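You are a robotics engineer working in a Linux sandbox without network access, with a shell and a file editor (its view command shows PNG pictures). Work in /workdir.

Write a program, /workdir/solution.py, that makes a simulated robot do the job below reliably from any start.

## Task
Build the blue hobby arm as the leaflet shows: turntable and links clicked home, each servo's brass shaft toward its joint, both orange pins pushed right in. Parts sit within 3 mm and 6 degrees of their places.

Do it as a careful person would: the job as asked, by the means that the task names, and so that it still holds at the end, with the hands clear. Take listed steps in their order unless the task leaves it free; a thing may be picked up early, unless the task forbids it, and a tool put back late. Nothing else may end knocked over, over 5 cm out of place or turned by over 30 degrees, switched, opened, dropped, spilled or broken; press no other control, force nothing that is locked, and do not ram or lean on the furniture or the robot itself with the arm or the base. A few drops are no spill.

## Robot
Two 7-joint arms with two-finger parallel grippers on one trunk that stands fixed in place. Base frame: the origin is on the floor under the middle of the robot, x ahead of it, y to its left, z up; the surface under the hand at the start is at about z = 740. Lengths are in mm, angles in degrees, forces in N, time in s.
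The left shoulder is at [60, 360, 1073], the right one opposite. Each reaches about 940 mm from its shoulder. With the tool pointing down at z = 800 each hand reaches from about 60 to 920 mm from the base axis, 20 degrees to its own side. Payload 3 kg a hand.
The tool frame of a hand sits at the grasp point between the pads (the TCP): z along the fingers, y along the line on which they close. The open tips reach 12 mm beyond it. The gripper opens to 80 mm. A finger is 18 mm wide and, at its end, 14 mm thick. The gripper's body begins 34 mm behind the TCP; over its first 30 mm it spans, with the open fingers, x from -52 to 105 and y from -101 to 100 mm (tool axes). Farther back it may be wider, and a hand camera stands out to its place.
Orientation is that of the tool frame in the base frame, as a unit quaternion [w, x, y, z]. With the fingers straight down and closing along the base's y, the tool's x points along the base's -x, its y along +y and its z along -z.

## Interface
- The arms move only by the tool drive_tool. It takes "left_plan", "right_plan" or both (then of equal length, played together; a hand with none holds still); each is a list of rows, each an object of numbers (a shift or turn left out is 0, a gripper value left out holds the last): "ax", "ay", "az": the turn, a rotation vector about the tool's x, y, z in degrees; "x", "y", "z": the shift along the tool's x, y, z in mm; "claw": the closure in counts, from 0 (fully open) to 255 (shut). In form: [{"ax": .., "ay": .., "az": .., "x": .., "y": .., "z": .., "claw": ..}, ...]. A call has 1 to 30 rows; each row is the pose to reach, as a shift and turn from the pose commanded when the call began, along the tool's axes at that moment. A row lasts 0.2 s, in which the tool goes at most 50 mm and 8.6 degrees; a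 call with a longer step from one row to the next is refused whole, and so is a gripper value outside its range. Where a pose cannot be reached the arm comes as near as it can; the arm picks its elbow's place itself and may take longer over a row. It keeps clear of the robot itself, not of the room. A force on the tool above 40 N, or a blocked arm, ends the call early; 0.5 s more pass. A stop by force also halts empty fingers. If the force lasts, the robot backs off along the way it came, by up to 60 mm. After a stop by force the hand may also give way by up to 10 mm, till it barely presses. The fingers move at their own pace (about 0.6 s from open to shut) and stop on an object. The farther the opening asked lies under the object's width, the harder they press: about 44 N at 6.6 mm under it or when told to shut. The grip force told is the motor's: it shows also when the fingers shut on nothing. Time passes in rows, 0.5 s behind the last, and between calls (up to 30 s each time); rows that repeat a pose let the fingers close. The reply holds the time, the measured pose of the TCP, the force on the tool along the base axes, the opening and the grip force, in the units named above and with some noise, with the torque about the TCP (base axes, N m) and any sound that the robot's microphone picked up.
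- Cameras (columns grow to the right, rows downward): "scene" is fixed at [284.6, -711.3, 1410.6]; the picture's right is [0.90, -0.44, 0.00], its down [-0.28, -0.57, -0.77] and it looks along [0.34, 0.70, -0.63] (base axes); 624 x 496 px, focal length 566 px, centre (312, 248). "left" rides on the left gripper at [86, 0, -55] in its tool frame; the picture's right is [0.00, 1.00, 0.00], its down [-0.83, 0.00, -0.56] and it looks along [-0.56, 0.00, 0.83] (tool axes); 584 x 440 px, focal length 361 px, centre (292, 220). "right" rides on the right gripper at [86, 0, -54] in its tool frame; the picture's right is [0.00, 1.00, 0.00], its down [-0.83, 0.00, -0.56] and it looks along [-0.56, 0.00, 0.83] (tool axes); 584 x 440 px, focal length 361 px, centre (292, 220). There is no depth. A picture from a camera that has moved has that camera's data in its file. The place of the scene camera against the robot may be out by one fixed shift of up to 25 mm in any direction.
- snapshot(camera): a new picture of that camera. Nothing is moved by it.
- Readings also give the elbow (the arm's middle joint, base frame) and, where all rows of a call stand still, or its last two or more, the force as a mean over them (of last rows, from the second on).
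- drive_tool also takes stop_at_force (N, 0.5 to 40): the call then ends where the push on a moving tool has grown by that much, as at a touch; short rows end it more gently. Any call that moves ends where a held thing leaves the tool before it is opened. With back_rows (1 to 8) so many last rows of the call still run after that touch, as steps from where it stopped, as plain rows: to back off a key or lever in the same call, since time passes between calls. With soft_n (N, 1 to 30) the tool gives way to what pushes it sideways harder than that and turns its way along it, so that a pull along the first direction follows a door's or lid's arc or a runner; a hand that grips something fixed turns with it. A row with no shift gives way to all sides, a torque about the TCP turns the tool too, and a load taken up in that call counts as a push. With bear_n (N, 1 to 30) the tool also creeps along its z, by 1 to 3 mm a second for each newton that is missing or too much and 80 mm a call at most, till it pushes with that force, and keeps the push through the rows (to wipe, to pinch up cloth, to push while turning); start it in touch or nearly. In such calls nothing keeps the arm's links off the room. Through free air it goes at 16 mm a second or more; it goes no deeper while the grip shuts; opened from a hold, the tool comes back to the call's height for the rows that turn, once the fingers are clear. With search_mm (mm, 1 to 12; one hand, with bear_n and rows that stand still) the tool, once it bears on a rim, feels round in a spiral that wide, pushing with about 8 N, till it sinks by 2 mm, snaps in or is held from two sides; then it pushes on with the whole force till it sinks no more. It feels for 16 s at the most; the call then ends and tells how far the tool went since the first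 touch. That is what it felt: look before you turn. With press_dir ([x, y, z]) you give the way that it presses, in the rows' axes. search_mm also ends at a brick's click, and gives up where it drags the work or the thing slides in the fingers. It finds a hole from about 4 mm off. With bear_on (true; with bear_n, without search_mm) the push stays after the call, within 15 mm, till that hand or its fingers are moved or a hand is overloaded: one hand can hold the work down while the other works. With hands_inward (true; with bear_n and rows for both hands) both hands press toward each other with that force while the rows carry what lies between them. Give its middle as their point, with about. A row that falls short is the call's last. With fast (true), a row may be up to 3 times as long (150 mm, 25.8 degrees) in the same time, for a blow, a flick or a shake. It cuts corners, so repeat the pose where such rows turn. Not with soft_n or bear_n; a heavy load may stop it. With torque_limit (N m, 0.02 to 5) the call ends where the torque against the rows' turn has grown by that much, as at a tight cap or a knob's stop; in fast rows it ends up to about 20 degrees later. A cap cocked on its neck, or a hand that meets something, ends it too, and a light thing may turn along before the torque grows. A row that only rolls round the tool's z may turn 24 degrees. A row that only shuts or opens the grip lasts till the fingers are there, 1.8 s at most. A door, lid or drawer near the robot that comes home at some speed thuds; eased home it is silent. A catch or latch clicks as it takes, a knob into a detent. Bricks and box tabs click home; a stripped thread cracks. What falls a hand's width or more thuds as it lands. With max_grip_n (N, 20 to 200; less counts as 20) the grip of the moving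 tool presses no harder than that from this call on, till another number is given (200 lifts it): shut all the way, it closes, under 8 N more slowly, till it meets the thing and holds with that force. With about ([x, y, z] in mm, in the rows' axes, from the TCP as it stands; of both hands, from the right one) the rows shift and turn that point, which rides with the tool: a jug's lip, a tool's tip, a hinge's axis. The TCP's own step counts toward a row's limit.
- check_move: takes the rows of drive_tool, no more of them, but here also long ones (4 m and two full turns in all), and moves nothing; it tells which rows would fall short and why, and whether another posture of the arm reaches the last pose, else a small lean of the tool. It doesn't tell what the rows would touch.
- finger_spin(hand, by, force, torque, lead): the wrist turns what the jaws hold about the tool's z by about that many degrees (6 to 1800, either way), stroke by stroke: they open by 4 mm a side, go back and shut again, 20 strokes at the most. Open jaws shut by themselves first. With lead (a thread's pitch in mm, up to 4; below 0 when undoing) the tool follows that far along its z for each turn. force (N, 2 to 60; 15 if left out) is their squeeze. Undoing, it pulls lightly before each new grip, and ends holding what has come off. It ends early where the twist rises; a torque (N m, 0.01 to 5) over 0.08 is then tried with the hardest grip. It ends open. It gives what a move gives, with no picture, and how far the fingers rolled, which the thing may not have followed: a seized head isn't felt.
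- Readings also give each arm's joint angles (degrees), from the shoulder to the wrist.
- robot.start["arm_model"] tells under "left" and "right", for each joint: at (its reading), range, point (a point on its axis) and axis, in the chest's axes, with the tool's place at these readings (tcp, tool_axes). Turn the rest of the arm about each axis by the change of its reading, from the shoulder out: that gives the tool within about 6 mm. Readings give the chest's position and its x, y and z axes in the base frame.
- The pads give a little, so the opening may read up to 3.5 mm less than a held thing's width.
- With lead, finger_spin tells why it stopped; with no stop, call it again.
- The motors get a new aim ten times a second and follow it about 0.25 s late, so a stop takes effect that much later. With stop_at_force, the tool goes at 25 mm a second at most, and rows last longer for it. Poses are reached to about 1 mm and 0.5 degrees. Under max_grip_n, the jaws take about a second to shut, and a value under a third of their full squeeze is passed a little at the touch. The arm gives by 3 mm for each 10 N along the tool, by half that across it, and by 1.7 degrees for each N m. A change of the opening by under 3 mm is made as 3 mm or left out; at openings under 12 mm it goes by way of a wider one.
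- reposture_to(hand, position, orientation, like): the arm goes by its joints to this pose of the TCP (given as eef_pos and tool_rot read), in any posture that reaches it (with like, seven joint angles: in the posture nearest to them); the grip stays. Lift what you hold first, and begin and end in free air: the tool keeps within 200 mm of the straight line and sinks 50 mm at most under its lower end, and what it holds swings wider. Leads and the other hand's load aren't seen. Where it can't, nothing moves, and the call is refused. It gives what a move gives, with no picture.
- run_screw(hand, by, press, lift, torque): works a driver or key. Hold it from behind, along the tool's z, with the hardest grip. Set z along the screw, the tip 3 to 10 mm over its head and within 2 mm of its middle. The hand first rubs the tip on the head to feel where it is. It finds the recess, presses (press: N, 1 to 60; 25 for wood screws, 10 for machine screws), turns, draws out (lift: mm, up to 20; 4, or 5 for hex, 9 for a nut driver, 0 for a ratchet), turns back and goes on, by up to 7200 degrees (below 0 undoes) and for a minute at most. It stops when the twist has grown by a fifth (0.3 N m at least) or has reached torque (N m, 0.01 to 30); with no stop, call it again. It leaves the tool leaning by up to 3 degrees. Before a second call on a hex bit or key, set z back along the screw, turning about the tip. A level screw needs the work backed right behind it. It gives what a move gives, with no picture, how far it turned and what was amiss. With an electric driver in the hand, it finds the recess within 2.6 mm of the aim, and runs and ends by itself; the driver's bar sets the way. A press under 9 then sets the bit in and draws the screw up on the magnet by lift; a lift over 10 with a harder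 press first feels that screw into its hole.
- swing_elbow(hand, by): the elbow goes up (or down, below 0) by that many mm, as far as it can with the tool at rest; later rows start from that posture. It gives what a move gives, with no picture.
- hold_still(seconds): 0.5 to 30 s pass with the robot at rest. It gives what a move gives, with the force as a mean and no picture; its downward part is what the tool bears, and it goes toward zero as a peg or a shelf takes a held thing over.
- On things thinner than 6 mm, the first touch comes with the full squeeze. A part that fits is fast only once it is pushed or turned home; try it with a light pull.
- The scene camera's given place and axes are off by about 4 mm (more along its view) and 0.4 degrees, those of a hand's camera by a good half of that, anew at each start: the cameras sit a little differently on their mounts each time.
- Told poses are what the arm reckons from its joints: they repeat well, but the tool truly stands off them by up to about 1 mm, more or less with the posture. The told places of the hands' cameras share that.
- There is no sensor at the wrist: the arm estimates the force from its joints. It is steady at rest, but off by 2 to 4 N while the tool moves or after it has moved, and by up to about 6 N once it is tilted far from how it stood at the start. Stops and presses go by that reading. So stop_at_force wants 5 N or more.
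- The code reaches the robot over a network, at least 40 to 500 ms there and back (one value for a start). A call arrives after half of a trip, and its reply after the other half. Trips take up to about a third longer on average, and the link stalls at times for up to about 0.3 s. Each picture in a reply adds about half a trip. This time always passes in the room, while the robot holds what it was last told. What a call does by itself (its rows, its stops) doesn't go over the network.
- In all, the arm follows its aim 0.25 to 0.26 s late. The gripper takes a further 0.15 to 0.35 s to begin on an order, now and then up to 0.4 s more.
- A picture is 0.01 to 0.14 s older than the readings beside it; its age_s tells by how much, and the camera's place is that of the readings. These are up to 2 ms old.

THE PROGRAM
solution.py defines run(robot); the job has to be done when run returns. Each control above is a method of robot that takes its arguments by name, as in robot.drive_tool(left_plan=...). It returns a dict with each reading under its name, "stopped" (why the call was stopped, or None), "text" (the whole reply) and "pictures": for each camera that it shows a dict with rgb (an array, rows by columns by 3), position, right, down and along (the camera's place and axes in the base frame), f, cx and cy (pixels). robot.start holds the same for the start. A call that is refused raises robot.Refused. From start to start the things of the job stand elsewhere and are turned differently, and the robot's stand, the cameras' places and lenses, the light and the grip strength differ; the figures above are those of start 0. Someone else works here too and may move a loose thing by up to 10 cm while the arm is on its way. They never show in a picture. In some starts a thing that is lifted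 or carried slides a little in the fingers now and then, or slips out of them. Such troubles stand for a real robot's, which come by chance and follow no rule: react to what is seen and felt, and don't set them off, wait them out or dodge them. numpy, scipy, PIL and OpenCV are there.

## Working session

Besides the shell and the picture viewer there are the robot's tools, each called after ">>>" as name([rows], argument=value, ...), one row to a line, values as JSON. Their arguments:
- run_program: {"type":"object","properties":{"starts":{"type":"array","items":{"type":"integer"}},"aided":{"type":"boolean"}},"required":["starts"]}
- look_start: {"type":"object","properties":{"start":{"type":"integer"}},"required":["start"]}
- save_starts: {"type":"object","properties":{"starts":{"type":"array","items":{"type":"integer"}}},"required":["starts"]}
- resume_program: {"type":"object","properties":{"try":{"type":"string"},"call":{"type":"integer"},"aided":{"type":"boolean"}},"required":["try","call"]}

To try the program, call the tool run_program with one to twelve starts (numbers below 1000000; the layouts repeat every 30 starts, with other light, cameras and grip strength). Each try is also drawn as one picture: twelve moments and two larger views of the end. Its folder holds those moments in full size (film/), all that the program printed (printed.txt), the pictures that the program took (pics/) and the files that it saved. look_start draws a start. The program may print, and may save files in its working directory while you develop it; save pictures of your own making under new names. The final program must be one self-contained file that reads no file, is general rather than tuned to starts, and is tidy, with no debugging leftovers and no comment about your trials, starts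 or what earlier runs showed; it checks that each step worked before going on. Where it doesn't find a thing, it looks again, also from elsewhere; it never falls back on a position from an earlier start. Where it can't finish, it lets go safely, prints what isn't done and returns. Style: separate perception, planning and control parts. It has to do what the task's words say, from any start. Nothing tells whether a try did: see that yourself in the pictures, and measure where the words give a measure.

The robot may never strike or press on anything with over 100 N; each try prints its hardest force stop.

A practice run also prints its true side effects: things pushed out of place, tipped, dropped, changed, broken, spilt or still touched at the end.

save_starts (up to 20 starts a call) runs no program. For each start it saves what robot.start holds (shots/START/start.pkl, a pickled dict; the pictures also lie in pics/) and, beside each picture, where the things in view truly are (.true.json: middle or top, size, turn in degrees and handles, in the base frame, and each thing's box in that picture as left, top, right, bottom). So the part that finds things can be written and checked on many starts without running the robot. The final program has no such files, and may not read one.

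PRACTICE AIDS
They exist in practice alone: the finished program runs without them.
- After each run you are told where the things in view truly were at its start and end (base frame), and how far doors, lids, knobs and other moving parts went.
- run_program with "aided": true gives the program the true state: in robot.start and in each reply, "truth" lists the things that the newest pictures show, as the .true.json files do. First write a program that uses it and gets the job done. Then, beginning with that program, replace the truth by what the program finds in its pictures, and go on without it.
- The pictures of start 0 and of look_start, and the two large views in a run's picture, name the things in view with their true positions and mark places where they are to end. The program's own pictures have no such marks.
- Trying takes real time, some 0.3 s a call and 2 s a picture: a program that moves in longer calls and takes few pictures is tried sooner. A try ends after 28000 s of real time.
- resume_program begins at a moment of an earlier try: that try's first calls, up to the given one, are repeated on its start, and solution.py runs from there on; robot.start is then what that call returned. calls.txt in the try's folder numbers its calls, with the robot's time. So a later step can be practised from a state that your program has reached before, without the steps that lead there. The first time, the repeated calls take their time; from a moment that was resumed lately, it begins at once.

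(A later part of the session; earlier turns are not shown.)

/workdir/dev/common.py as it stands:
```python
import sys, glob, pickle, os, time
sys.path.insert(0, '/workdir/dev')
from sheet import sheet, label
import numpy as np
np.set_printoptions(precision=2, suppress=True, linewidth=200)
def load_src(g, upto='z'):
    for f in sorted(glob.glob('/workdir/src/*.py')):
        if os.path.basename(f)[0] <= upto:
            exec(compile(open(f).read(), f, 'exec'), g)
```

View /workdir/m.png

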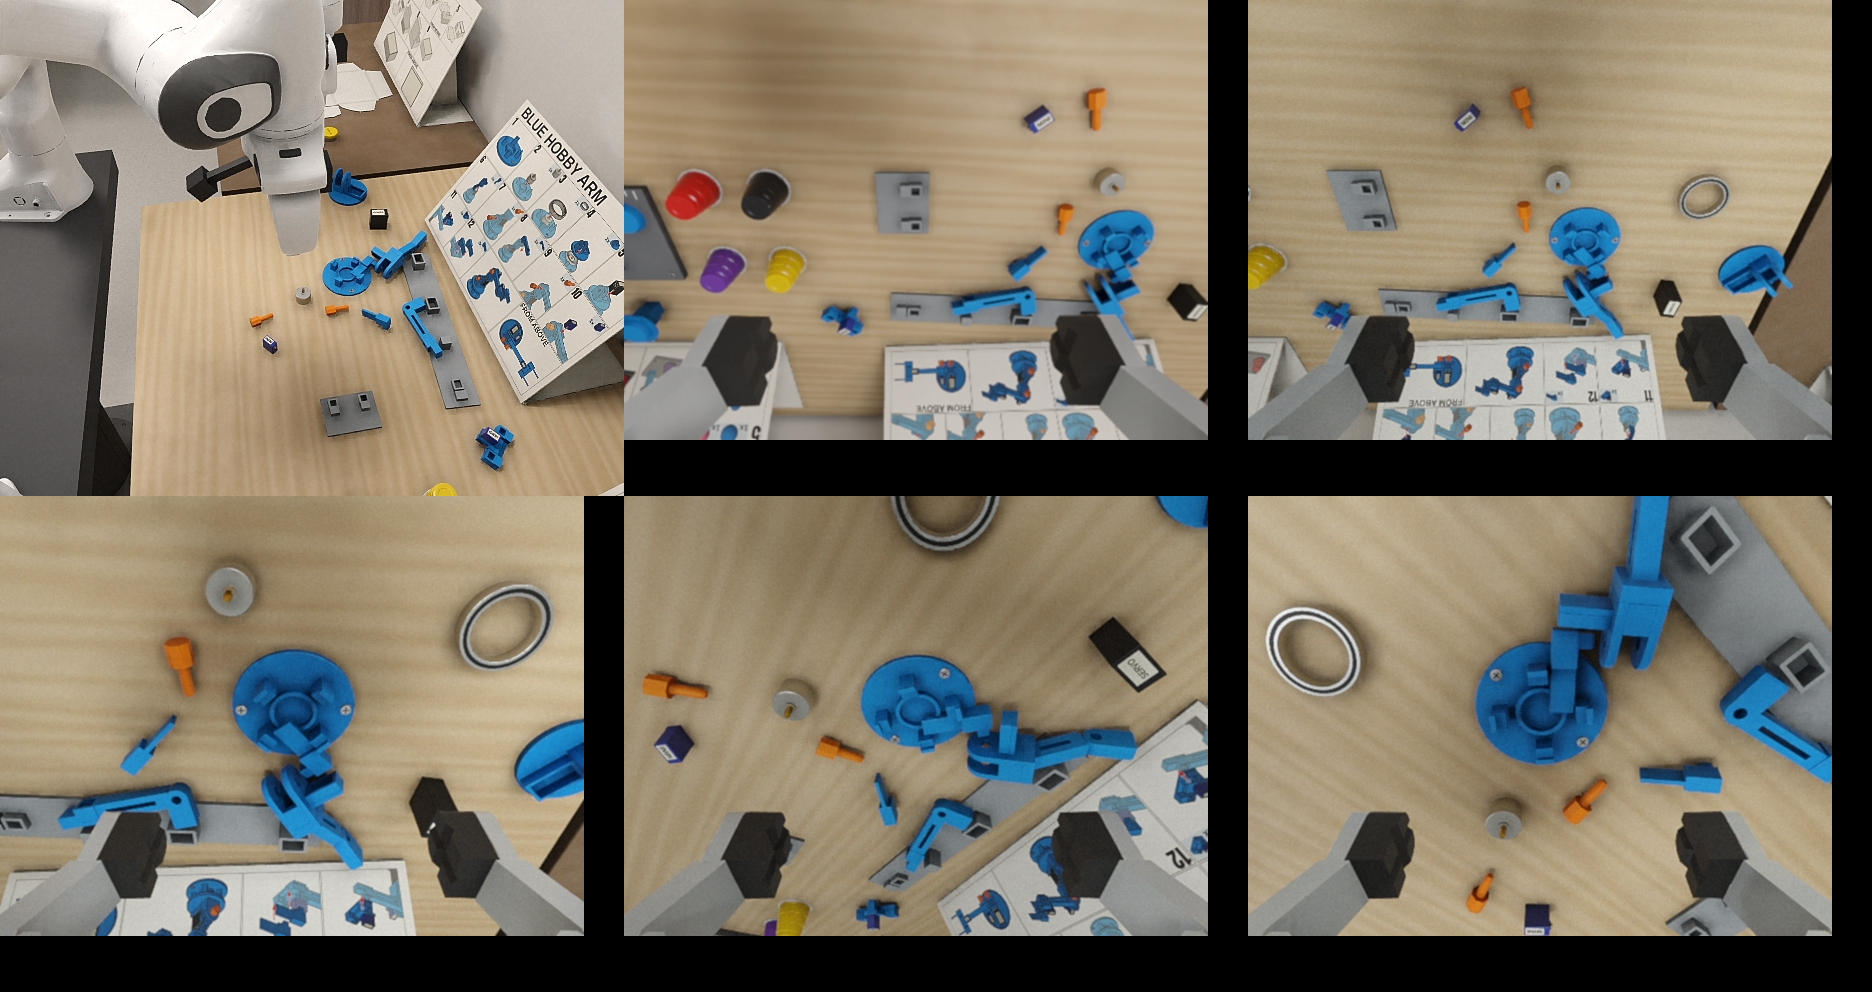

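```bash
cd /workdir; cat src/f_search.py; cat dev/off.py; cat dev/replay.py
```

```text
class Template:
    """Points that a kind of thing fills, and points just beside it that it leaves empty."""

    def __init__(self, kind):
        points, normals, colours = kind.skin
        shape, known = kind.shape, ~np.isin(colours, (BRASS, OTHER))
        order = np.flatnonzero(known)[np.argsort(np.linalg.norm(points[known] - kind.mass_centre, axis=1))]
        chosen = order[spread(points[order], 110)]
        self.filled, self.normals = points[chosen] - 0.6 * normals[chosen], normals[chosen]
        self.mirrors = colours[chosen] == METAL
        self.gap = 3 + shape.radius / 20
        rims = shape.creases[0][spread(shape.creases[0], 140)]
        around = rims[:, None] + 1.4 * self.gap * sphere(60)
        room = np.minimum(shape.depths(around.reshape(-1, 3)).min(1).reshape(len(rims), -1), self.gap)
        outward = rims + 1.4 * self.gap * unit(np.maximum(room - 0.6 * self.gap, 0) @ sphere(60))
        self.empty = outward[shape.depth(outward) > 0.7 * self.gap][:70]
        self.colours = sorted({shown for colour in set(colours[known]) if np.mean(colours == colour) > 0.03
                               for shown in SHOWN_AS[colour]})

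    def weights(self, poses):
        """Shiny metal shows its own colour only where it faces up."""
        weights = np.where(self.mirrors & (poses[..., 2, :3] @ self.normals.T < 0.6), 0.01, 1)
        return weights / weights.sum(-1, keepdims=True)


class LeafletTemplate(Template):
    """A leaflet shows best by its foot and its sides, against the bare table."""

    def __init__(self, kind):
        super().__init__(kind)
        foot, sides = np.linspace(-200, 200, 25), [(side, z) for side in (-1, 1) for z in (10, 40, 70, 100, 130)]
        filled = np.array([(-170, 36, 70)] + [(x, 8, 8) for x in foot] + [(x, 36, 70) for x in foot[::2]]
                          + [(side * 202, z / 2 + 2, z) for side, z in sides])
        empty = np.array([(x, -10, 0) for x in foot] + [(side * 222, z / 2, z - 10) for side, z in sides])
        self.filled, self.empty = filled[spread(filled, 48)], empty[spread(empty, 35)]
        self.normals, self.mirrors = np.zeros((48, 3)), np.zeros(48, bool)


@lru_cache(None)
def template_of(kind):
    return LeafletTemplate(kind) if kind is LEAFLET else Template(kind)


class Field:
    """How strongly some views deny, from 0 to 1, that an unknown thing of some colours fills a place."""

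    def __init__(self, views, colours, bodies, low, high, cell):
        self.low, self.cell = np.array(low, float), cell
        counts = np.ceil((high - self.low) / cell).astype(int) + 1
        sums = np.zeros((*counts[::-1], 2), np.uint16)
        for view in views:
            own = np.isin(view.colours, colours)
            distance = cv2.distanceTransform((~own).astype(np.uint8), cv2.DIST_L2, 3) * view.scale
            weight = np.where(own | (view.colours == WOOD), 100, 50) * (view.clear & (view.scale > 0))
            weight[own & widened(view.silhouette(bodies), 2)] = 0
            votes = np.dstack([np.minimum(distance / (2.4 * cell), 1) * weight, weight]).astype(np.uint16)
            for level, layer in enumerate(sums):
                corner = self.low + level * cell * Z
                if corner[2] < view.eye[2] - 30:
                    layer += view.on_level(votes, corner, cell, counts[:2])
        doubt = np.float32(6 * min(len(views), 12))
        self.values = (sums[..., 0] + doubt / 2) / (sums[..., 1] + doubt)
        self.open = np.ones(self.values.shape[1:], np.uint8)
        for shape, where in bodies:
            self.fill(shape, where)

    def fill(self, shape, where):
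        """No other thing can be where a known one is."""
        cells = (apply(where, shape.corners) - self.low)[:, ::-1] / self.cell
        window = tuple(slice(*np.clip([math.ceil(low), math.ceil(high)], 0, count))
                       for low, high, count in zip(cells.min(0), cells.max(0), self.values.shape))
        points = self.low + self.cell * np.moveaxis(np.mgrid[window][::-1], 0, -1)
        self.values[window][shape.gap(apply(inverse(where), points), 0) < -1] = 1

    def rule_out(self, centre, radius):
        middle = np.rint((centre - self.low)[:2] / self.cell).astype(int)
        cv2.circle(self.open, middle, round(radius / self.cell), 0, -1)

    def read(self, points):
        cells = np.moveaxis((points - self.low) / self.cell, -1, 0)[::-1]
        return ndimage.map_coordinates(self.values, cells, order=1, mode="nearest")

    @staticmethod
    def misfit(filled, weights, empty):
        return (filled * weights).sum(-1) + np.maximum(0.45 - empty, 0).mean(-1)

    def cost(self, template, poses):
        filled = apply(poses, template.filled)
        sunk = np.maximum(TABLE - filled[..., 2].min(-1), 0) / 20
        return sunk + self.misfit(self.read(filled), template.weights(poses), self.read(apply(poses, template.empty)))

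    def seeds(self, level):
        """The cells of a level that stand out most as filled."""
        layer = self.values[level]
        standing_out = (cv2.blur(layer, (15, 15)) - 2 * layer)[::2, ::2]
        rows, columns = np.nonzero((layer < 0.35)[::2, ::2] * self.open[::2, ::2])
        best = np.argsort(-standing_out[rows, columns])[:1200]
        return 2 * (rows[best] * layer.shape[1] + columns[best])

    def sweep(self, kind, leanings):
        """Poses on the table in these leanings and in all turns, each at its best place, and their costs."""
        template, (levels, rows, columns) = template_of(kind), self.values.shape
        count = max(16, round(math.pi * kind.shape.radius / (1.3 * self.cell)))
        yaws = np.arange(count) * 360 / count
        turns = np.array([turn(Z, yaw) for yaw in (yaws[np.abs(yaws - 270) < 40] if kind is LEAFLET else yaws)])
        found, costs, seeds = [], [], lru_cache(None)(self.seeds)
        for leaning in leanings:
            weights = template.weights(leaning)
            order = np.argsort(-weights, kind="stable")[:36]
            points, weights = np.vstack([template.filled[order], template.empty[:24]]), weights[order]
            anchor = apply(leaning, points[0])
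            starts = seeds(min(max(round(anchor[2] / self.cell), 0), levels - 1))
            for turned in turns @ shift(*-anchor[:2], 0) @ leaning if len(starts) else ():
                cells = np.rint(apply(turned, points) / self.cell).astype(int)
                offsets = (np.clip(cells[:, 2], 0, levels - 1) * rows + cells[:, 1]) * columns + cells[:, 0]
                first = self.values.take(starts[:, None] + offsets[:10], mode="clip").sum(1)
                likely = starts[np.argsort(first)[:max(len(starts) // 4, 60)]]
                values = self.values.take(likely[:, None] + offsets, mode="clip")
                cost = self.misfit(values[:, :36], weights / weights.sum(), values[:, 36:])
                row, column = divmod(likely[cost.argmin()], columns)
                found.append(shift(self.low + self.cell * np.array([column, row, 0])) @ turned)
                costs.append(cost.min())
        return np.array(found).reshape(-1, 4, 4), np.array(costs)

    def settle(self, kind, poses, level):
        """Lets poses slide and turn, on the level or freely, to where they cost least."""
        template, everyone = template_of(kind), np.arange(len(poses))
        axes = np.diag([1, 1, 1] + [1.4 / kind.shape.radius] * 3)[[0, 1, 5] if level else range(6)]
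        for size in np.geomspace(1.6 * self.cell, 0.2 * self.cell, 10):
            steps = size * np.vstack([np.zeros(6), axes, -axes])
            centres = apply(poses, kind.shape.centre)
            tries = nudged(poses[:, None], steps, centres[:, None])
            costs = self.cost(template, tries)
            gains = np.maximum(costs[:, :1] - costs, 0)
            joint = nudged(poses, gains / (gains.max(1, keepdims=True) + 1e-9) @ steps, centres)
            tries = np.concatenate([tries, joint[:, None]], 1)
            costs = np.column_stack([costs, self.cost(template, joint)])
            poses = tries[everyone, costs.argmin(1)]
        return poses, costs.min(1)

    def candidates(self, kind, resting):
        """The likeliest poses of a thing that rests on the table or on a plate, or else that leans on something."""
        leanings = kind.leanings if not resting else kind.rests if kind.upright else np.vstack(
            [kind.rests, shift(0, 0, 5) @ kind.rests])
        poses, costs = distinct(kind, *self.sweep(kind, leanings), 40, 2 * self.cell)
        if len(poses):
            poses, costs = distinct(kind, *self.settle(kind, poses, resting), 10 if resting else 20, 2.5 * self.cell)
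        return poses[costs < costs.min(initial=1) + 0.12]


def distinct(kind, poses, costs, count, apart):
    """The cheapest poses that lie so far apart, and their costs."""
    order, kept = np.argsort(costs)[:40 * count], []
    while len(order) and len(kept) < count:
        kept.append(order[0])
        order = order[kind.apart(poses[order[0]], poses[order]) > apart]
    return poses[kept], costs[kept]


class Match:
    """A pose of a thing, refined in some views, and how well it explains them."""

    def __init__(self, kind, guess, views, bodies, **how):
        self.kind = kind
        self.pose, self.sightings = refine(kind, guess, views, bodies, **how)
        self.support, self.lines = evidence(self.sightings)
        self.likeness = likeness(kind, self.pose, views, bodies)
        self.merit = (self.support - 0.3) * (self.likeness + 0.2) * math.sqrt(self.lines)

    def fits(self, view):
        """Whether one of the views, by itself, does not deny the match."""
        support, lines = evidence([sighting for sighting in self.sightings if sighting.view is view])
        return lines < 25 or support > 0.4

    def as_seen(self, view):
        """The pose at which one of the views, with its own small error, shows the thing."""
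        wobble = next((sighting.wobble for sighting in self.sightings if sighting.view is view), np.zeros(6))
        return nudged(self.pose, wobble, apply(self.pose, self.kind.shape.centre))

    @property
    def is_sound(self):
        return self.support > 0.45 and self.likeness > 0.35


def is_possible(kind, where, bodies):
    """Whether a thing there would be on or near the table, and not inside another."""
    points = apply(where, kind.skin[0])
    deepest = min([shape.gap(apply(inverse(place), points), 0).min() for shape, place in bodies], default=0)
    return TABLE - 3.5 < points[:, 2].min() < TABLE + 45 and deepest > -3.5


def best_views(views, point, count):
    """So many of the views that show a point: near ones, from different sides."""
    views = [view for view in views for pixel in [view.project(point[None])[0]]
             if view.covers(pixel, 8)[0] and view.at(view.clear, pixel)[0]]
    ways = np.array([view.eye - point for view in views]).reshape(-1, 3)
    worth, chosen = np.linalg.norm(ways, axis=1) ** -0.5, []
    while len(chosen) < min(count, len(views)):
        chosen.append(worth.argmax())
        worth = worth * np.minimum(1.2 * np.linalg.norm(unit(ways) - unit(ways[chosen[-1]]), axis=1) + 0.05, 1)
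        worth[chosen] = -1
    return [views[i] for i in chosen]


def locate(kind, views, bodies, low, high, good):
    """The pose in an area of the table at which a thing best explains what the known bodies do not, or None.
    The search ends early when the thing's lines have a good support."""
    cell = max(2.5, kind.shape.radius / 40)
    height = min(kind.shape.high[2], 140) if kind.upright else 2 * kind.shape.radius + 10
    field = Field(views, template_of(kind).colours, bodies, (*low, TABLE), np.array([*high, TABLE + height]), cell)
    matches, reach = [], 2 + kind.shape.radius / 40
    for resting in (True, True, True) if kind.upright else (True, False) * 3:
        guesses = field.candidates(kind, resting)
        if not len(guesses):
            continue
        rough = [refine(kind, guess, best_views(views, apply(guess, kind.mass_centre), 5), bodies, reach=reach,
                        shares=(1, 0.5, 0.2)) for guess in guesses]
        rough = [(where, (0.3 - support) * math.sqrt(lines)) for where, seen in rough
                 for support, lines in [evidence(seen)] if is_possible(kind, where, bodies)]
        for where in distinct(kind, *map(np.array, zip(*rough)), 3, 2)[0] if rough else ():
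            match = Match(kind, where, views, bodies, reach=reach)
            if match.is_sound and is_possible(kind, match.pose, bodies):
                matches.append(match)
        if matches and max(matches, key=lambda match: match.merit).support > good:
            break
        if kind.upright or not resting:
            field.rule_out(apply(guesses[0], template_of(kind).filled[0]), 0.7 * kind.shape.radius + 10)
    return max(matches, key=lambda match: match.merit, default=None)


class Clutter:
    """Whatever else stands on an area of the table, as the distance from it of each cell of a grid."""

    CELL, HEIGHT = 3.0, 190

    def __init__(self, views, bodies, low, high):
        self.low = np.array([*low, TABLE], np.float32)
        field = Field(views, range(1, 10), bodies, self.low, np.array([*high, TABLE + 120]), self.CELL)
        self.heights = np.logical_and.accumulate(field.values[2:] < 0.22).sum(0).astype(np.uint8)
        known = self.footprint(bodies)
        heights = cv2.morphologyEx(self.heights * ~widened(known, 2), cv2.MORPH_OPEN, np.ones((3, 3), np.uint8))
        patches = ndimage.label(heights > 1)[0]
        beyond_edges = np.isin(patches, [0, *patches[:, 0], *patches[-1]])
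        self.heights = np.where(beyond_edges, 0, heights + 2)
        self.distance = self.distances()
        bare = ndimage.binary_closing((field.values[0] > 0.5) | widened(known, 6), iterations=3)
        self.bare = ndimage.distance_transform_edt(bare) * self.CELL

    def footprint(self, bodies):
        mask = np.zeros(self.heights.shape, np.uint8)
        for corners in (apply(where, solid.corners) for shape, where in bodies for solid in shape.solids):
            cells = np.rint((corners - self.low)[:, :2] / self.CELL).astype(np.int32)
            cv2.fillConvexPoly(mask, cv2.convexHull(cells), 1)
        return mask

    def distances(self):
        levels = np.arange(round(self.HEIGHT / self.CELL), dtype=np.float32)[:, None, None]
        distance = np.full((len(levels), *self.heights.shape), np.inf, np.float32)
        for level in range(self.heights.max()):
            aside = ndimage.distance_transform_edt(self.heights <= level).astype(np.float32)
            np.minimum(distance, np.hypot(aside, np.maximum(levels - level, 0)), out=distance)
        return ((distance - 0.5) * self.CELL).T

    def explain(self, body):
        """Takes out what has turned out to be a known thing."""
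        covered = widened(self.footprint([body]), 4) & (self.heights > 0)
        if covered.any():
            self.heights[covered] = 0
            self.distance = self.distances()

    def bare_spots(self, spacing):
        """Places on the table, and how far the bare table reaches round each."""
        stride = round(spacing / self.CELL)
        rows, columns = np.mgrid[:len(self.bare):stride, :self.bare.shape[1]:stride].reshape(2, -1)
        return self.low + self.CELL * np.column_stack([columns, rows, 0 * rows]), self.bare[rows, columns]

    def gap(self, points):
        cells = np.rint((points - self.low) / self.CELL)
        inside = np.clip(cells, 0, np.array(self.distance.shape, np.float32) - 1)
        outside = np.abs(cells - inside).max(-1) * self.CELL
        return np.hypot(self.distance[tuple(np.moveaxis(inside.astype(np.int32), -1, 0))] + 1.5, outside) - 1.5
"""Offline builder restored from a checkpoint."""
from common import *
load_src(globals())
_cwd=os.getcwd(); os.makedirs('/tmp/off',exist_ok=True); os.chdir('/tmp/off')
exec(open('/workdir/dev/hooks.py').read()); os.chdir(_cwd)
print=builtins.print
def log(*a): builtins.print(*a)
def builder(path):
    st=pickle.load(open(path,'rb'))
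    class R:
        start={**st['start'],**st['readings'],'arm_model':st['start']['arm_model'],'chest position':st['start']['chest position'],'pictures':{h:dict(right=X,down=Y,along=Z,position=X) for h in HANDS}}
    b=Builder(R()); restore(b,path); return b
"""Views rebuilt from the pictures of a run."""
from common import *
load_src(globals())
import json
from PIL import Image
def pic(path):
    d=json.load(open(path[:-4]+'.json')); d['rgb']=np.array(Image.open(path).convert('RGB')); return d
def views_of(run, upto):
    files=sorted(glob.glob(f'/workdir/runs/{run}/pics/*_left.png')+glob.glob(f'/workdir/runs/{run}/pics/*_right.png'), key=lambda p:int(os.path.basename(p).split('_')[0]))
    a=math.atan2(0.56,0.83)
    mount=pose(np.array([[0,1,0],[-math.cos(a),0,-math.sin(a)],[-math.sin(a),0,math.cos(a)]]).T,(86,0,-54.5))
    rigs={h:Rig(mount.copy()) for h in HANDS}; views=[]
    for f in files:
        n,h=os.path.basename(f)[:-4].split('_')
        if 0<int(n)<=upto: views.append(View(pic(f),rigs[h],80)); views[-1].n=int(n)
    for r in rigs.values(): r.wood=wood_colour([v.rgb for v in views if v.rig is r][:1])
    return views
```

```bash
cd /workdir; cat src/e_fit.py; cat dev/hooks.py | head -150; grep -h "missing \['" runs/0{38,39,40,41,42}*/log.txt | cut -c1-200; grep -l "missing \['" runs/0{38,39,40,41,42}*/log.txt
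```

```text
# How the pictures show each colour of the kit.
SHOWN_AS = {BLUE: (BLUE,), NAVY: (NAVY, BLACK), BLACK: (BLACK,), ORANGE: (ORANGE,), GREY: (GREY, WHITE, BLACK),
            WHITE: (WHITE, GREY), METAL: (WHITE, GREY), BRASS: (BRASS, ORANGE, WOOD)}
VIEW_WOBBLE = np.array([0.35] * 3 + [math.radians(0.12)] * 3)
FREE = np.array([30.0] * 3 + [0.5] * 3)
ON_TABLE = np.array([30, 30, 0.02, 1e-4, 1e-4, 0.5])


class Sighting:
    """The lines of a thing in one view. The view may be off by a little: its wobble."""

    def __init__(self, view, kind, where, bodies):
        self.view, self.shape, self.wobble = view, kind.shape, np.zeros(6)
        self.points, self.tangents = view.lines(kind.shape, where, bodies)

    def match(self, where, reach):
        """Finds the picture's edges within reach (pixels) of the lines."""
        centre = apply(where, self.shape.centre)
        seen_at = nudged(where, self.wobble, centre)
        points = apply(seen_at, self.points)
        pixels, normals, gain = self.view.normals(points, self.tangents @ seen_at[:3, :3].T)
        self.rates = np.hstack([gain, np.cross(points - centre, gain)])
        self.misses, self.contrast = self.view.edges_near(pixels, normals, reach)
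        self.offsets = self.misses + self.rates @ self.wobble
        self.tolerance = np.maximum(0.35 * np.linalg.norm(gain, axis=1), 0.8)

    def equations(self, step, reach, wobble):
        """The robust normal equations for a step of the thing, with the wobble worked out."""
        self.misses = self.offsets - self.rates @ (step + self.wobble)
        weights = np.clip((self.contrast - 2) / 14, 0, 1) / (1 + (self.misses / (0.25 * reach)) ** 2) ** 2
        weighted = self.rates.T * (weights / (0.3 * reach + 0.4) ** 2)
        normal, right = weighted @ self.rates, weighted @ self.offsets
        yielding = np.linalg.inv(normal + np.diag(wobble ** -2))
        self.wobble = yielding @ (right - normal @ step)
        return normal - normal @ yielding @ normal, right - normal @ yielding @ right

    def support(self):
        """The share of the lines that lie on an edge."""
        return np.mean(np.clip((self.contrast - 2) / 4, 0, 1) * np.exp(-(self.misses / self.tolerance) ** 2))


def sightings(kind, where, views, bodies):
    found = [Sighting(view, kind, where, bodies) for view in views]
    return [sighting for sighting in found if len(sighting.points) >= 12]


def refine(kind, guess, views, bodies, slack=None, reach=3.0, wobble=VIEW_WOBBLE,
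           shares=(1, 0.7, 0.5, 0.35, 0.2, 0)):
    """The pose that lays a thing's lines on the pictures' edges, and its sightings.
    The slack is how far the guess may be off (six spreads or their covariance), the reach is in mm."""
    slack = (ON_TABLE if kind.upright else FREE) if slack is None else slack
    stiffness = np.diag(slack ** -2.0) if slack.ndim == 1 else np.linalg.inv(slack)
    where, seen, moved = guess, [], np.inf
    for share in shares:
        centre = apply(where, kind.shape.centre)
        if moved > 1.2:
            seen, moved = sightings(kind, where, views, bodies), 0
        if not seen:
            return guess, []
        reaches = [max(share * reach * s.view.focal / np.linalg.norm(centre - s.view.eye), 1.5) for s in seen]
        for sighting, pixels in zip(seen, reaches):
            sighting.match(where, pixels)
        step, back = np.zeros(6), step_between(where, guess, centre)
        for ease in (3, 1.5, 1):
            normals, rights = zip(*[s.equations(step, ease * pixels, wobble) for s, pixels in zip(seen, reaches)])
            step = np.linalg.solve(sum(normals) + stiffness, sum(rights) + stiffness @ back)
        where = nudged(where, step, centre)
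        moved += np.linalg.norm(step[:3]) + np.linalg.norm(step[3:]) * kind.shape.radius
    return where, seen


def evidence(seen):
    """The share of the lines in some sightings that fits, and their count."""
    counts = [len(sighting.points) for sighting in seen]
    return sum(sighting.support() * count for sighting, count in zip(seen, counts)) / max(sum(counts), 1), sum(counts)


def likeness(kind, where, views, bodies):
    """How much of a thing's visible surface has the right colour in the pictures; small patches count for more."""
    points, normals, colours = kind.patches
    right, seen = np.zeros(len(points)), np.zeros(len(points))
    for view in views:
        facing = (unit(apply(inverse(where), view.eye) - points) * normals).sum(1)
        telling = (facing > 0.2) & ((colours != METAL) | (normals @ where[2, :3] > 0.6))
        telling[telling] = view.shows(kind.shape, where, points[telling], bodies)
        shown = view.at(view.colours, view.project(apply(where, points))[0])
        fits = sum((colours == colour) & np.isin(shown, SHOWN_AS[colour]) for colour in set(colours))
        right, seen = right + telling * facing * fits, seen + telling * facing
    right, seen = np.bincount(colours, right), np.bincount(colours, seen) + 1e-9
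    return float(np.average(right / seen, weights=np.sqrt(seen)))


def calibrate(base, views):
    """Finds how the cameras sit and how far the arms' readings are off, from views of the base."""
    rigs = list(dict.fromkeys(view.rig for view in views))
    rig_slack = np.array([2, 2, 4] + [math.radians(0.25)] * 3 + [0.6] * 3)
    stiffness = np.diag(np.concatenate([ON_TABLE] + [rig_slack] * len(rigs)) ** -2.0)
    for reach in (5, 4, 3, 2.5, 2, 1.5, 1, 0.6, 0):
        seen, maps, reaches = sightings(BASE, base.pose, views, []), [], []
        for sighting in seen:
            view, first = sighting.view, 6 + 9 * rigs.index(sighting.view.rig)
            axes, lever = view.camera[:3, :3], base.centre - view.eye
            rates = np.eye(6, len(stiffness))
            rates[:3, first:first + 9] = np.hstack([-axes, -np.cross(axes.T, lever).T, np.eye(3)])
            rates[3:, first + 3:first + 6] = -axes
            maps.append(rates)
            reaches.append(max(reach * view.focal / np.linalg.norm(lever), 2))
            sighting.match(base.pose, reaches[-1])
        back = np.concatenate([np.zeros(6)] + [
            [*step_between(inverse(rig.told_mount), inverse(rig.mount), np.zeros(3)), *-rig.offset] for rig in rigs])
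        step = np.zeros(len(stiffness))
        for ease in (3, 1.5, 1):
            normal, right = stiffness.copy(), stiffness @ back
            for sighting, rates, pixels in zip(seen, maps, reaches):
                own_normal, own_right = sighting.equations(rates @ step, ease * pixels, VIEW_WOBBLE)
                normal, right = normal + rates.T @ own_normal @ rates, right + rates.T @ own_right
            step = np.linalg.solve(normal, right)
        base.pose = nudged(base.pose, step[:6], base.centre)
        for rig, change in zip(rigs, step[6:].reshape(-1, 9)):
            rig.mount, rig.offset = rig.mount @ nudged(np.eye(4), change[:6], np.zeros(3)), rig.offset + change[6:]
        for view in views:
            view.settle()
    return seen


# ---------------------------------------------------------------- dev hooks
import pickle, time, os, traceback, builtins
from PIL import Image
KINDS = {k.name: k for k in list(globals().values()) if isinstance(k, Kind)}
LOG = open('log.txt', 'w'); CALLS = [0]; T0 = time.time(); SHORT = []; NPIC = [0]; BUILDER = [None]
np.set_printoptions(precision=2, suppress=True, linewidth=200)
def log(*a): builtins.print(f'[{CALLS[0]} {time.time()-T0:.0f}s]', *a, file=LOG, flush=True)
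def print(*a): log('PRINT', *a); SHORT.append(f'{CALLS[0]}:' + ' '.join(map(str, a)).replace('Trying again: ', '')); troubles()
NTROUBLE = [0]; MAX_TROUBLES = 99
def troubles():
    NTROUBLE[0] += 1
    if NTROUBLE[0] >= MAX_TROUBLES: raise KeyboardInterrupt
def tilt(T): return round(math.degrees(math.acos(np.clip(-T[2, 2], -1, 1))))
def wrap(cls, name, after=None, before=None):
    f = getattr(cls, name)
    def g(self, *a, **k):
        if before: before(self, *a, **k)
        r = f(self, *a, **k)
        if after: after(self, r, *a, **k)
        return r
    setattr(cls, name, g)
def _call(self, r, control, **k):
    CALLS[0] += 1
    if control == 'snapshot': return
    h = k.get('hand') or ('left' if 'left_plan' in k else 'right')
    extra = [l for l in r['text'].split('\n') if not l.startswith(('time_s', 'left', 'right', 'chest'))]
    if control == 'drive_tool' or extra or r['stopped']:
        log('   ', control[:5], h[0], {a: b for a, b in k.items() if a in ('stop_at_force', 'bear_n', 'search_mm')}, r[h + '_eef_pos'], 'F', r[h + '_ft_force'], 'w', r[h + '_grip_width'], '|'.join(extra).replace('the force on the tool changed by as much as was asked','TOUCH').replace('the commanded pose is now the measured one','')[:260])
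wrap(Machine, 'call', _call)
_plain_call = Machine.call
def _logged_call(self, control, **k):
    try: return _plain_call(self, control, **k)
    except Trouble as t: log('REFUSED', str(t)[:400]); raise
Machine.call = _logged_call
def overlay(name, views, items, bodies):
    ims = []
    for v in views:
        im = cv2.resize((255 * (v.rgb / 255.) ** 0.8).astype(np.uint8), None, fx=1.5, fy=1.5, interpolation=cv2.INTER_CUBIC)
        for (kind, where), col in zip(items, ((255, 0, 0), (0, 255, 0), (255, 255, 0))):
            p, _ = v.lines(kind.shape, where, bodies + [(k.shape, w) for k, w in items if w is not where])
            for u, w in ((v.project(apply(where, p))[0] + .5) * 1.5 - .5): cv2.circle(im, (round(u), round(w)), 0, col, -1)
        ims.append(im[::-1, ::-1])
    if ims: Image.fromarray(np.hstack(ims)).save(f'o{CALLS[0]:03d}_{name}.jpg', quality=88)
def mtext(m): return 'None' if m is None else f'sup {m.support:.2f} {[round(float(s.support()),2) for s in m.sightings]} like {m.likeness:.2f} n {m.lines} wob {[np.abs(s.wobble[:3]).max().round(1).item() for s in m.sightings]}'
def delta(a, b, c): return (step_between(a, b, c) * [1, 1, 1, 57.3, 57.3, 57.3]).round(1).tolist()
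OLD = {}
def _review(self, m, thing, views):
    log('review', thing.kind.name, mtext(m), delta(OLD['p'], thing.pose, thing.centre)); overlay('review', views, [(thing.kind, thing.pose)], self.bodies(thing))
wrap(Scene, 'review', _review, lambda self, thing, views: OLD.update(p=thing.pose))
wrap(Scene, 'anchor', lambda self, m, parent, views, bodies: (log('anchor', parent.kind.name, mtext(m), delta(OLD['p'], parent.pose, parent.centre)), OLD.update(parent=parent)), lambda self, parent, *a: OLD.update(p=parent.pose))
def _jaws(self, m, load, views, wobble):
    log('in_jaws', mtext(m), delta(OLD['p'], load.pose, np.zeros(3))); par = OLD.get('parent') or self.base
    overlay('jaws', views, [(load.kind, m.pose), (par.kind, par.pose)], self.bodies(par))
wrap(Scene, 'in_jaws', _jaws, lambda self, load, *a: OLD.update(p=load.pose))
wrap(Scene, 'search', lambda self, t, kind, *a: log('search', kind.name, t and ((t.centre - self.base.centre).round(), t.pose[2, :3])))
_mis = misplacement
def misplacement(step, seat, where):
    r = _mis(step, seat, where); log('misplacement out/aside/angle', np.array(r)); return r
def _measure(self, out, step, part, views):
    par = self.parent(step); overlay('measure', views, [(part.kind, part.pose), (par.kind, par.pose)], self.bodies(par, part))
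    if out is None: log('NOT SEEN IN SEAT')
wrap(Scene, 'standing_out', _measure)
def acc(a): return f'{a.arm.hand} grip {a.grip.tool[:3,3].round()} w{a.grip.width}{" ROUGH"*a.grip.is_rough} tilt {tilt(a.tool)} open {a.opening} cost {a.cost:.1f}+{a.extra:.1f} at {a.tool[:3,3].round(1)}'
wrap(Handler, 'grasp', None, lambda self, thing, pick, views: log('GRASP', thing.kind.name, acc(pick)))
wrap(Fitter, 'fit', None, lambda self, step, f: log('FIT', step.kind.name, acc(f)))
wrap(Builder, 'line_up', lambda self, g, *a: log('goal', (shift(self.machine.rigs[self.holder].offset) @ g)[:3, 3].round(1)))
wrap(Builder, 'press', None, lambda self, step, part, f: log('PRESS', step.kind.name))
wrap(Builder, 'click_again', None, lambda self: (log('CLICK AGAIN'), SHORT.append('RECLICK')))
wrap(Builder, 'poke', lambda self, t, hand, *a: log('poke', hand, None if t is None else (tilt(t), t[:3, 3].round(1))))
wrap(Handler, 'lay_down', None, lambda self: (log('LAY DOWN'), SHORT.append('lay ' + self.load.kind.name)))
wrap(Handler, 'hand_over', None, lambda self, h: (log('HANDOVER', acc(h.taker), h.where[:3, 3].round()), SHORT.append('handover')))
def state(b):
    sc = b.scene
    return dict(start={k: v for k, v in b.machine.robot.start.items() if k not in ('truth',)}, rigs={h: r.__dict__ for h, r in b.machine.rigs.items()},
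                things=[(t.kind.name, t.pose) for t in sc.things], built={STEPS.index(s): sc.things.index(t) for s, t in sc.built.items()}, good=sc.good, readings={k: v for k, v in b.machine.readings.items() if k not in ('pictures', 'truth')},
                load=b.load and (b.holder, b.load.kind.name, b.load.pose, b.grip.width, b.grip.is_rough), in_the_way=[sc.things.index(t) for t in b.in_the_way if t in sc.things], last_seen={k.name: v for k, v in b.last_seen.items()})
def checkpoint(b, *a, **k):
    st = state(b); st['start'] = OLD.setdefault('start', {k: v for k, v in st['start'].items() if k != 'pictures'}); st['clutter'] = OLD['clutter']
    pickle.dump(st, open(f'cp{CALLS[0]:03d}.pkl', 'wb')); log('CHECKPOINT')
def _survey(self, views):
    views = OLD.pop('views')
    c = dict(self.scene.clutter.__dict__); c['distance'] = np.minimum(c['distance'], 1e4).astype(np.float16)
    pickle.dump(c, open('clutter.pkl', 'wb')); OLD['clutter'] = os.path.abspath('clutter.pkl'); checkpoint(self)
    log('base', self.scene.base.pose[:3, 3], 'good', self.scene.good, 'missing', [k.name for k in self.scene.missing()], 'views', len(views))
    if SAVE_VIEWS: pickle.dump([(v.rgb, v.focal, v.centre, v.told_tool, v.opening, [h for h in HANDS if self.machine.rigs[h] is v.rig][0]) for v in views], open('views.pkl', 'wb'))
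wrap(Observer, 'survey', _survey)
wrap(Builder, 'advance', None, checkpoint)
wrap(Builder, 'crowded', lambda self, r: log('crowded', [t.kind.name for t in r]))
def restore(b, path):
    import glob
    st = pickle.load(open(path, 'rb')); sc = b.scene = Scene.__new__(Scene); b.unseen = None
    sc.things = [Thing(KINDS[n], p) for n, p in st['things']]; sc.base = sc.things[0]; sc.built = {STEPS[s]: sc.things[i] for s, i in (st['built'].items() if isinstance(st['built'], dict) else enumerate(st['built'][1:]))}; sc.good = st['good']
    cl = st['clutter'] if os.path.exists(st['clutter']) else os.path.join(os.path.dirname(path), 'clutter.pkl')
    sc.clutter = Clutter.__new__(Clutter); sc.clutter.__dict__ = pickle.load(open(cl, 'rb')); sc.clutter.distance = sc.clutter.distance.astype(np.float32)
    OLD['clutter'], OLD['start'] = os.path.abspath(cl), st['start']
    for h in HANDS: b.machine.rigs[h].__dict__ = st['rigs'][h]
    if st['load']: b.take(st['load'][0], KINDS[st['load'][1]], Grip(inverse(st['load'][2]), st['load'][3], 0, *st['load'][4:]))
    b.in_the_way = [sc.things[i] for i in st.get('in_the_way', [])]
    b.last_seen = {KINDS[n]: v for n, v in st['last_seen'].items()}
    return st
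_run = run
def run(robot):
    try:
        if RESUME:
            st = pickle.load(open(RESUME, 'rb')); CALLS[0] = int(os.path.basename(RESUME)[2:-4])
            b = Builder.__new__(Builder); now = dict(robot.start)
            class R:
                start = {**st['start'], **now, 'arm_model': st['start']['arm_model'], 'chest position': st['start']['chest position'],
                         'pictures': {h: dict(right=X, down=Y, along=Z, position=X) for h in HANDS}}
                def __getattr__(self, n): return getattr(robot, n)
            Builder.__init__(b, R()); restore(b, RESUME)
            EXPERIMENT(b) if EXPERIMENT else (b.assemble(), b.withdraw())
        elif ONLY_SURVEY: Builder(robot).survey()
        else: _run(robot)
    except KeyboardInterrupt: pass
    except Exception:
        log(traceback.format_exc()); SHORT.append(traceback.format_exc()[-200:])
    builtins.print(f'{CALLS[0]} calls {time.time()-T0:.0f}s;', '; '.join(SHORT)[-900:])
RESUME = EXPERIMENT = None; ONLY_SURVEY = SAVE_VIEWS = False
wrap(Scene, 'straightening', lambda self, m, kind: log('straighten', round(math.degrees(math.atan2(m[1, 0], m[0, 0])), 1)))
def _creep(self, r, hand, goal, way, limit, unloaded):
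    off = (goal - self.tool(hand))[:3, 3]; log('CREEP', f'{off @ way:.1f}/{np.linalg.norm(across(off, way)):.1f}', (self.force(hand) - unloaded).round(1).tolist(), 'snap' * r[1])
wrap(Machine, 'creep', _creep)

_plain_build = Builder.build
def _build(self):
    try: _plain_build(self)
    except Trouble: raise
    except Exception: log(traceback.format_exc()); SHORT.append(traceback.format_exc()[-200:]); raise
Builder.build = _build

wrap(Scene, 'map_clutter', None, lambda self, views: OLD.update(views=views))
[58 371s] base [620.06  15.99 740.  ] good 0.5816326756648194 missing ['gripper finger'] views 24
[65 498s] base [620.51  14.76 740.  ] good 0.6355931722657693 missing ['forearm'] views 26
[38 541s] base [793.9  209.98 740.  ] good 0.20222082144276196 missing ['leaflet', 'turntable', 'base motor'] views 16
[59 481s] base [619.75  15.31 740.  ] good 0.5607751932535603 missing ['gripper finger'] views 24
runs/038_start18/log.txt
runs/040_start22/log.txt
runs/041_start31/log.txt
runs/042_start48/log.txt
```

```bash
cd /workdir; export OMP_NUM_THREADS=1 OPENBLAS_NUM_THREADS=1; sed -n 140,319p src/c_kit.py; cat dev/mk.sh; cat dev/common.py | head -40
```

```text
def turntable_solids():
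    return (rod(41.8, 0.2, 5.8, BLUE, sides=32) + placed(shift(0, -15.82, 0), clevis(5.9))
            + walls(26.8, (-3, 38.25), 21.05, (0.38, 35.4), (5.8, 14.75), BLUE))


def upper_arm_solids():
    head = (box(31.7, 25.76, (79.05, 88), BLUE) + clevis(88) + box(18.6, (12.88, 42.8), (95.1, 98), BLUE)
            + walls(18.6, (12.88, 42.8), 13.05, (16.03, 39.98), (98, 106.85), BLUE))
    beam = placed(shift(3.1, 0, 40) @ turn(Y, 27.85), slotted(50, (11.9, 50), 16.65))
    return tenon() + beam + placed(shift(28, 0, 0), head)


def forearm_solids():
    beam = placed(shift(5, 0, 31.05) @ turn(Y, 90), slotted(65.1, (12.9, 57), 15.75))
    wrist = (box(18.35, 16.55, (21.2, 25), BLUE) + walls(18.35, 16.55, 12.9, 10.9, (25, 39), BLUE)
             + box((9.17, 25.45), 16.55, (21.2, 32.95), BLUE))
    return tenon() + beam + placed(shift(79.27, 0, 0), wrist)


def finger_socket(floor, colour):
    return (walls(15.4, 15.4, 9.93, 9.93, (floor, floor + 10), colour)
            + box((7.7, 16.9), 13.7, (floor, floor + 10), colour))


def palm_solids():
    solids = (box(12, 10, (1.5, 14.4), BLUE) + box((-7.9, 10.7), 17.9, (14.4, 18.9), BLUE)
              + box((10.7, 26.45), 23.5, (11.8, 18.9), BLUE) + box((10.65, 35.45), 59.75, (8.1, 11.8), BLUE)
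              + box((-6.85, 15.8), 11.3, (18.9, 36.3), NAVY) + box((-4, 13), 9.3, (35.5, 36.35), WHITE))
    for y in (-22, 22):
        solids += placed(shift(18.55, y, 0), finger_socket(11.8, BLUE))
    return solids


def finger_solids():
    return (box(9, 9, (1.5, 10.1), BLUE) + box((-6.7, 16.75), 12.6, (10.1, 25.3), BLUE)
            + box((16.75, 47.7), 3.7, (10.1, 25.3), BLUE))


def servo_solids(size, label, shaft, colour):
    """A servo with its label on top and its brass shaft toward -y."""
    (width, length, height), (level, radius, out) = size, shaft
    boss = rod(2 * radius, length / 2, length / 2 + 1.2, colour, sides=8)
    return (box(width, length, (0, height), colour) + box(*label, (height - 1, height + 0.05), WHITE)
            + placed(shift(0, 0, level) @ UPRIGHT, boss + rod(radius, length / 2 + 1.2, out, BRASS, sides=8)))


def pin_solids():
    return (prism(circle(7.97 / math.cos(math.pi / 8), 8, 0.5), -16, 0, ORANGE)
            + rod(3.95, 0, 23.2, ORANGE, sides=8) + rod(3.95, 23.2, 25, ORANGE, tip_radius=2.5, sides=8))


def link_stand_solids():
    solids = box(320, 56, (0, 5), GREY) + box((42, 56), 14, (5, 26), GREY) + box((134, 147), 17, (5, 13), GREY)
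    for x, top in ((-132.5, 23), (-30, 21)):
        solids += placed(shift(x, 0, 0), walls(27, 21, 21, 15, (5, top), GREY))
    return solids + placed(shift(122, 0, 0), walls(18.6, 16.8, 13, 11, (5, 15), GREY))


def finger_stand_solids():
    return box(62, 84, (0, 5), GREY) + [solid for y in (-24, 24)
                                        for solid in placed(shift(-15, y, 0), finger_socket(5, GREY))]


def leaflet_solids():
    """A sheet that leans back, toward +y, over its foot plate."""
    wedge = plate([(0, 0), (193, 0), (135, 265)], (-210, 210), WHITE)[0]
    (foot, back, top), (far_foot, far_back, far_top) = wedge.bottom, wedge.top
    wedge.lines = [np.array([back, foot, top, far_top, far_foot, far_back]), np.array([foot, far_foot])]
    return placed(turn(Z, 90), [wedge])


LEAFLET = Kind("leaflet", leaflet_solids(), upright=True)
BASE = Kind("base", base_solids(), turns=2, upright=True)
LINK_STAND = Kind("link stand", link_stand_solids(), upright=True)
FINGER_STAND = Kind("finger stand", finger_stand_solids(), upright=True)
MOTOR = Kind("base motor",
             rod(13.95, 0.5, 18.4, METAL) + rod(4.3, 18.4, 20.4, METAL, sides=8)
             + rod(2.45, 20.4, 29.6, BRASS, sides=8),
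             [((0, 0, 18), Y, 28, 0), ((0, 0, 13), Y, 28, 1)], turns=24)
RING = Kind("ring bearing",
            tube(22, 24, 0, 9.9, METAL) + tube(24, 26.9, 0, 9.9, BLACK) + tube(26.9, 28.85, 0, 9.9, METAL),
            [((0, 0, 11), Y, 58, 0)], turns=24, reversible=True)
TURNTABLE = Kind("turntable", turntable_solids(),
                 [((0, -15.8, 36), Y, 26, 0), ((0, -15.8, 42), Y, 26, 0.3), ((0, -15.8, 20), X, 32, 1)]
                 + [((x, y, 3), Z, 6, 2) for x in (-30, 30) for y in (-17, 17)] + [((0, 20, 10), X, 27, 2)])
LARGE_SERVO = Kind("large servo", servo_solids((19.5, 33.5, 39.7), (14.1, (-10, 13.9)), (29.8, 2.8, 19), BLACK),
                   [((0, 2, 29), X, 20, 0), ((0, 0, 20), X, 20, 0.5), ((0, 0, 14), Y, 34, 2), ((0, 0, 20), Z, 40, 2)])
SMALL_SERVO = Kind("small servo", servo_solids((11.65, 22.75, 23.4), (8.5, (-6.1, 10.1)), (17.5, 1.75, 13.9), NAVY),
                   [((0, 1, 20.5), X, 12, 0), ((0, 0, 12), X, 12, 1), ((0, 0, 11.7), Z, 24, 2)]
                   + [((x, -1, z), Y, 26, 3) for x, z in ((0, 14), (-3.5, 11), (3.5, 11))])
ACROSS_BEAM = turn(Y, 27.85)[:3, 0]
UPPER_ARM = Kind("upper arm", upper_arm_solids(),
                 [((x, 0, z), Y, 14, 0) for x, z in ((10, 53), (13.5, 60), (17, 66))]
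                 + [((x, 0, z), ACROSS_BEAM, 17, 0.5) for x, z in ((10, 53), (15, 62))]
                 + [((28, 0, z), Y, 26, 0.5) for z in (85, 120)] + [((28, 0, z), X, 32, 1) for z in (90, 112)]
                 + [((0, 0, z), axis, width, 1) for z in (10, 24) for axis, width in ((Y, 14), (X, 20))]
                 + [((28, 34, 101), X, 19, 2), ((28, 34, 101), Z, 12, 2), ((28, 15, 101), Y, 56, 2)])
FOREARM = Kind("forearm", forearm_solids(),
               [((x, 0, 32), Y, 14, x / 40) for x in (16, 27, 40, 55)] + [((x, 0, 29), Y, 17, 2.5) for x in (79, 96)]
               + [((x, 0, 31), Z, 16, x / 40) for x in (23, 35, 47, 58)]
               + [((79, 0, 30.1), Z, 18, 2.5), ((99, 0, 27), Z, 12, 3), ((0, 0, 10), X, 20, 1), ((0, 0, 14), Y, 14, 1)])
PALM = Kind("gripper palm", palm_solids(),
            [((2, 0, 33), Y, 11.6, 0), ((4.5, 0, 32), X, 23, 0.5), ((22, 0, 17), Y, 60, 1.5)]
            + [((23, y, 17), X, 25, 2.5) for y in (-24, 24)] + [((22, y, 15), Z, 14, 2.5) for y in (-24, 24)])
FINGER = Kind("gripper finger", finger_solids(),
              [((10, 0, 21), Y, 13, 0), ((0, 0, 19), Y, 13, 0.3), ((38, 0, 18), Y, 4, 3), ((20.5, 0, 19), X, 55, 3),
               ((30, 0, 17.7), Z, 15.5, 2), ((41, 0, 17.7), Z, 15.5, 2.5), ((15, 0, 17.7), Z, 15.5, 2)])
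PIN = Kind("joint pin", pin_solids(), [((0, 0, -10), Y, 16, 0), ((-4, 0, -10), Y, 16, 0.2)], turns=8)


class Step:
    """A step of the leaflet: a part goes along its way into a seat on an earlier part, which it passes closely for
    the depth. The jaws take it to within the shortfall; the fingertips push on the button. If it has a catch,
    the click is the force that is enough for that; else the part is only eased in, with the touch."""

    def __init__(self, kind, parent, seat, depth, button, click=0, way=-Z, shortfall=0.0):
        self.kind, self.parent, self.seat, self.depth, self.click = kind, parent, seat, depth, click
        self.button, self.way, self.shortfall = np.array(button, float), way, shortfall
        self.levers = parent in (UPPER_ARM, FOREARM, PALM)
        self.touch = 5.5 if not self.levers else 4.0 if parent is UPPER_ARM and kind is not PIN else 3.0

    def cost(self, hand):
        """Work high on the arm levers at the turntable's catch; the left hand is best placed to hold it down."""
        return 2.0 * (self.levers and hand == "left")


ALONG_Y = turn(X, -90)
HOLD_DOWN_SPOTS = [lifted(scale * np.array([(-29, 0), (-27, -16), (-25, 18)]), 5.8) for scale in (1, 1.18)]
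STEPS = [Step(MOTOR, BASE, shift(0, 0, 5), 8, (0, 0, 29.6)),
         Step(RING, BASE, shift(0, 0, 20), 4, (0, 25, 10)),
         Step(TURNTABLE, BASE, shift(0, 0, 30), 5, (0, -10, 52), click=31),
         Step(LARGE_SERVO, TURNTABLE, shift(0, 17.9, 6), 18, (0, 3, 40)),
         Step(UPPER_ARM, TURNTABLE, shift(0, -15.82, 6), 46, (28, 0, 134), click=29, shortfall=1),
         Step(PIN, TURNTABLE, shift(0, -28.8, 36) @ ALONG_Y, 25, (0, 0, -16), way=Z, shortfall=6),
         Step(FOREARM, UPPER_ARM, shift(28, 0, 88), 46, (27, 0, 38.9), click=23, shortfall=2),
         Step(PIN, UPPER_ARM, shift(28, -13, 118) @ ALONG_Y, 25, (0, 0, -16), way=Z, shortfall=6),
         Step(SMALL_SERVO, UPPER_ARM, shift(28, 28, 99.3), 20, (0, 3, 23.4), shortfall=0.5),
         Step(PALM, FOREARM, shift(79.27, 0, 25), 14, (2, 0, 36.3), shortfall=0.5),
         Step(FINGER, PALM, shift(18.55, 22, 12), 10, (0, 0, 25.3), shortfall=0.8),
         Step(FINGER, PALM, shift(18.55, -22, 12), 10, (0, 0, 25.3), shortfall=0.8)]

PAD_MIDDLE, EMPTY_JAWS = 2.6, 0.8


def jaw_solids(opening):
    knee = np.array([(8, -6), (10, -34), (26, -34), (26, -22), (14.5, -4)]) + (opening / 2, 0)
    jaw = (box(17.6, (opening / 2, opening / 2 + 14), (-6.5, 11.7), OTHER)
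           + placed(turn(Z, 90), plate(knee, (-10.5, 10.5), OTHER)))
    return jaw + placed(turn(Z, 180), jaw)


def body_solids():
    """The gripper's body with its box, its camera and the wrist behind it."""
    return (plate([(-32, -95), (32, -95), (21, -34), (-21, -34)], (-102, 102), OTHER)
            + box(70, 204, (-155, -95), OTHER) + rod(48, -262, -100, OTHER, sides=8)
            + box((-52, -20), 36, (-82, -44), OTHER) + box((20, 80), 14, (-98, -70), OTHER)
            + plate([(74, -65), (86, -85), (114, -69), (101, -46)], (-15, 15), OTHER))


@lru_cache(None)
def jaw_shape(opening):
    return Shape(jaw_solids(opening))


@lru_cache(None)
def hand_shape(opening):
    return Shape(jaw_solids(opening) + body_solids())


@lru_cache(None)
def hand_points(opening):
    """Points on a hand, and the room that each of them needs."""
    jaws, body = jaw_shape(opening), Shape(body_solids())
    tips = np.vstack([jaws.corners, jaws.skin(4.5)[0]])
    front, back = np.vstack([body.corners, body.creases[0][::5], body.skin(9)[0]]), body.skin(22)[0]
    front, back = front[front[:, 2] > -62], np.vstack([body.corners, body.creases[0][::12], back])
    back = back[back[:, 2] <= -62]
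    room = np.concatenate([np.full(len(part), need) for part, need in ((tips, 1.2), (front, 4), (back, 8))])
    return np.vstack([tips, front, back]).astype(np.float32), room
#!/bin/bash
# usage: mk.sh [python lines appended]
cd /workdir; cat src/*.py dev/hooks.py > solution.py; for l in "$@"; do echo "$l" >> solution.py; done; python3 -m py_compile solution.py && wc -l solution.py
import sys, glob, pickle, os, time
sys.path.insert(0, '/workdir/dev')
from sheet import sheet, label
import numpy as np
np.set_printoptions(precision=2, suppress=True, linewidth=200)
def load_src(g, upto='z'):
    for f in sorted(glob.glob('/workdir/src/*.py')):
        if os.path.basename(f)[0] <= upto:
            exec(compile(open(f).read(), f, 'exec'), g)
```

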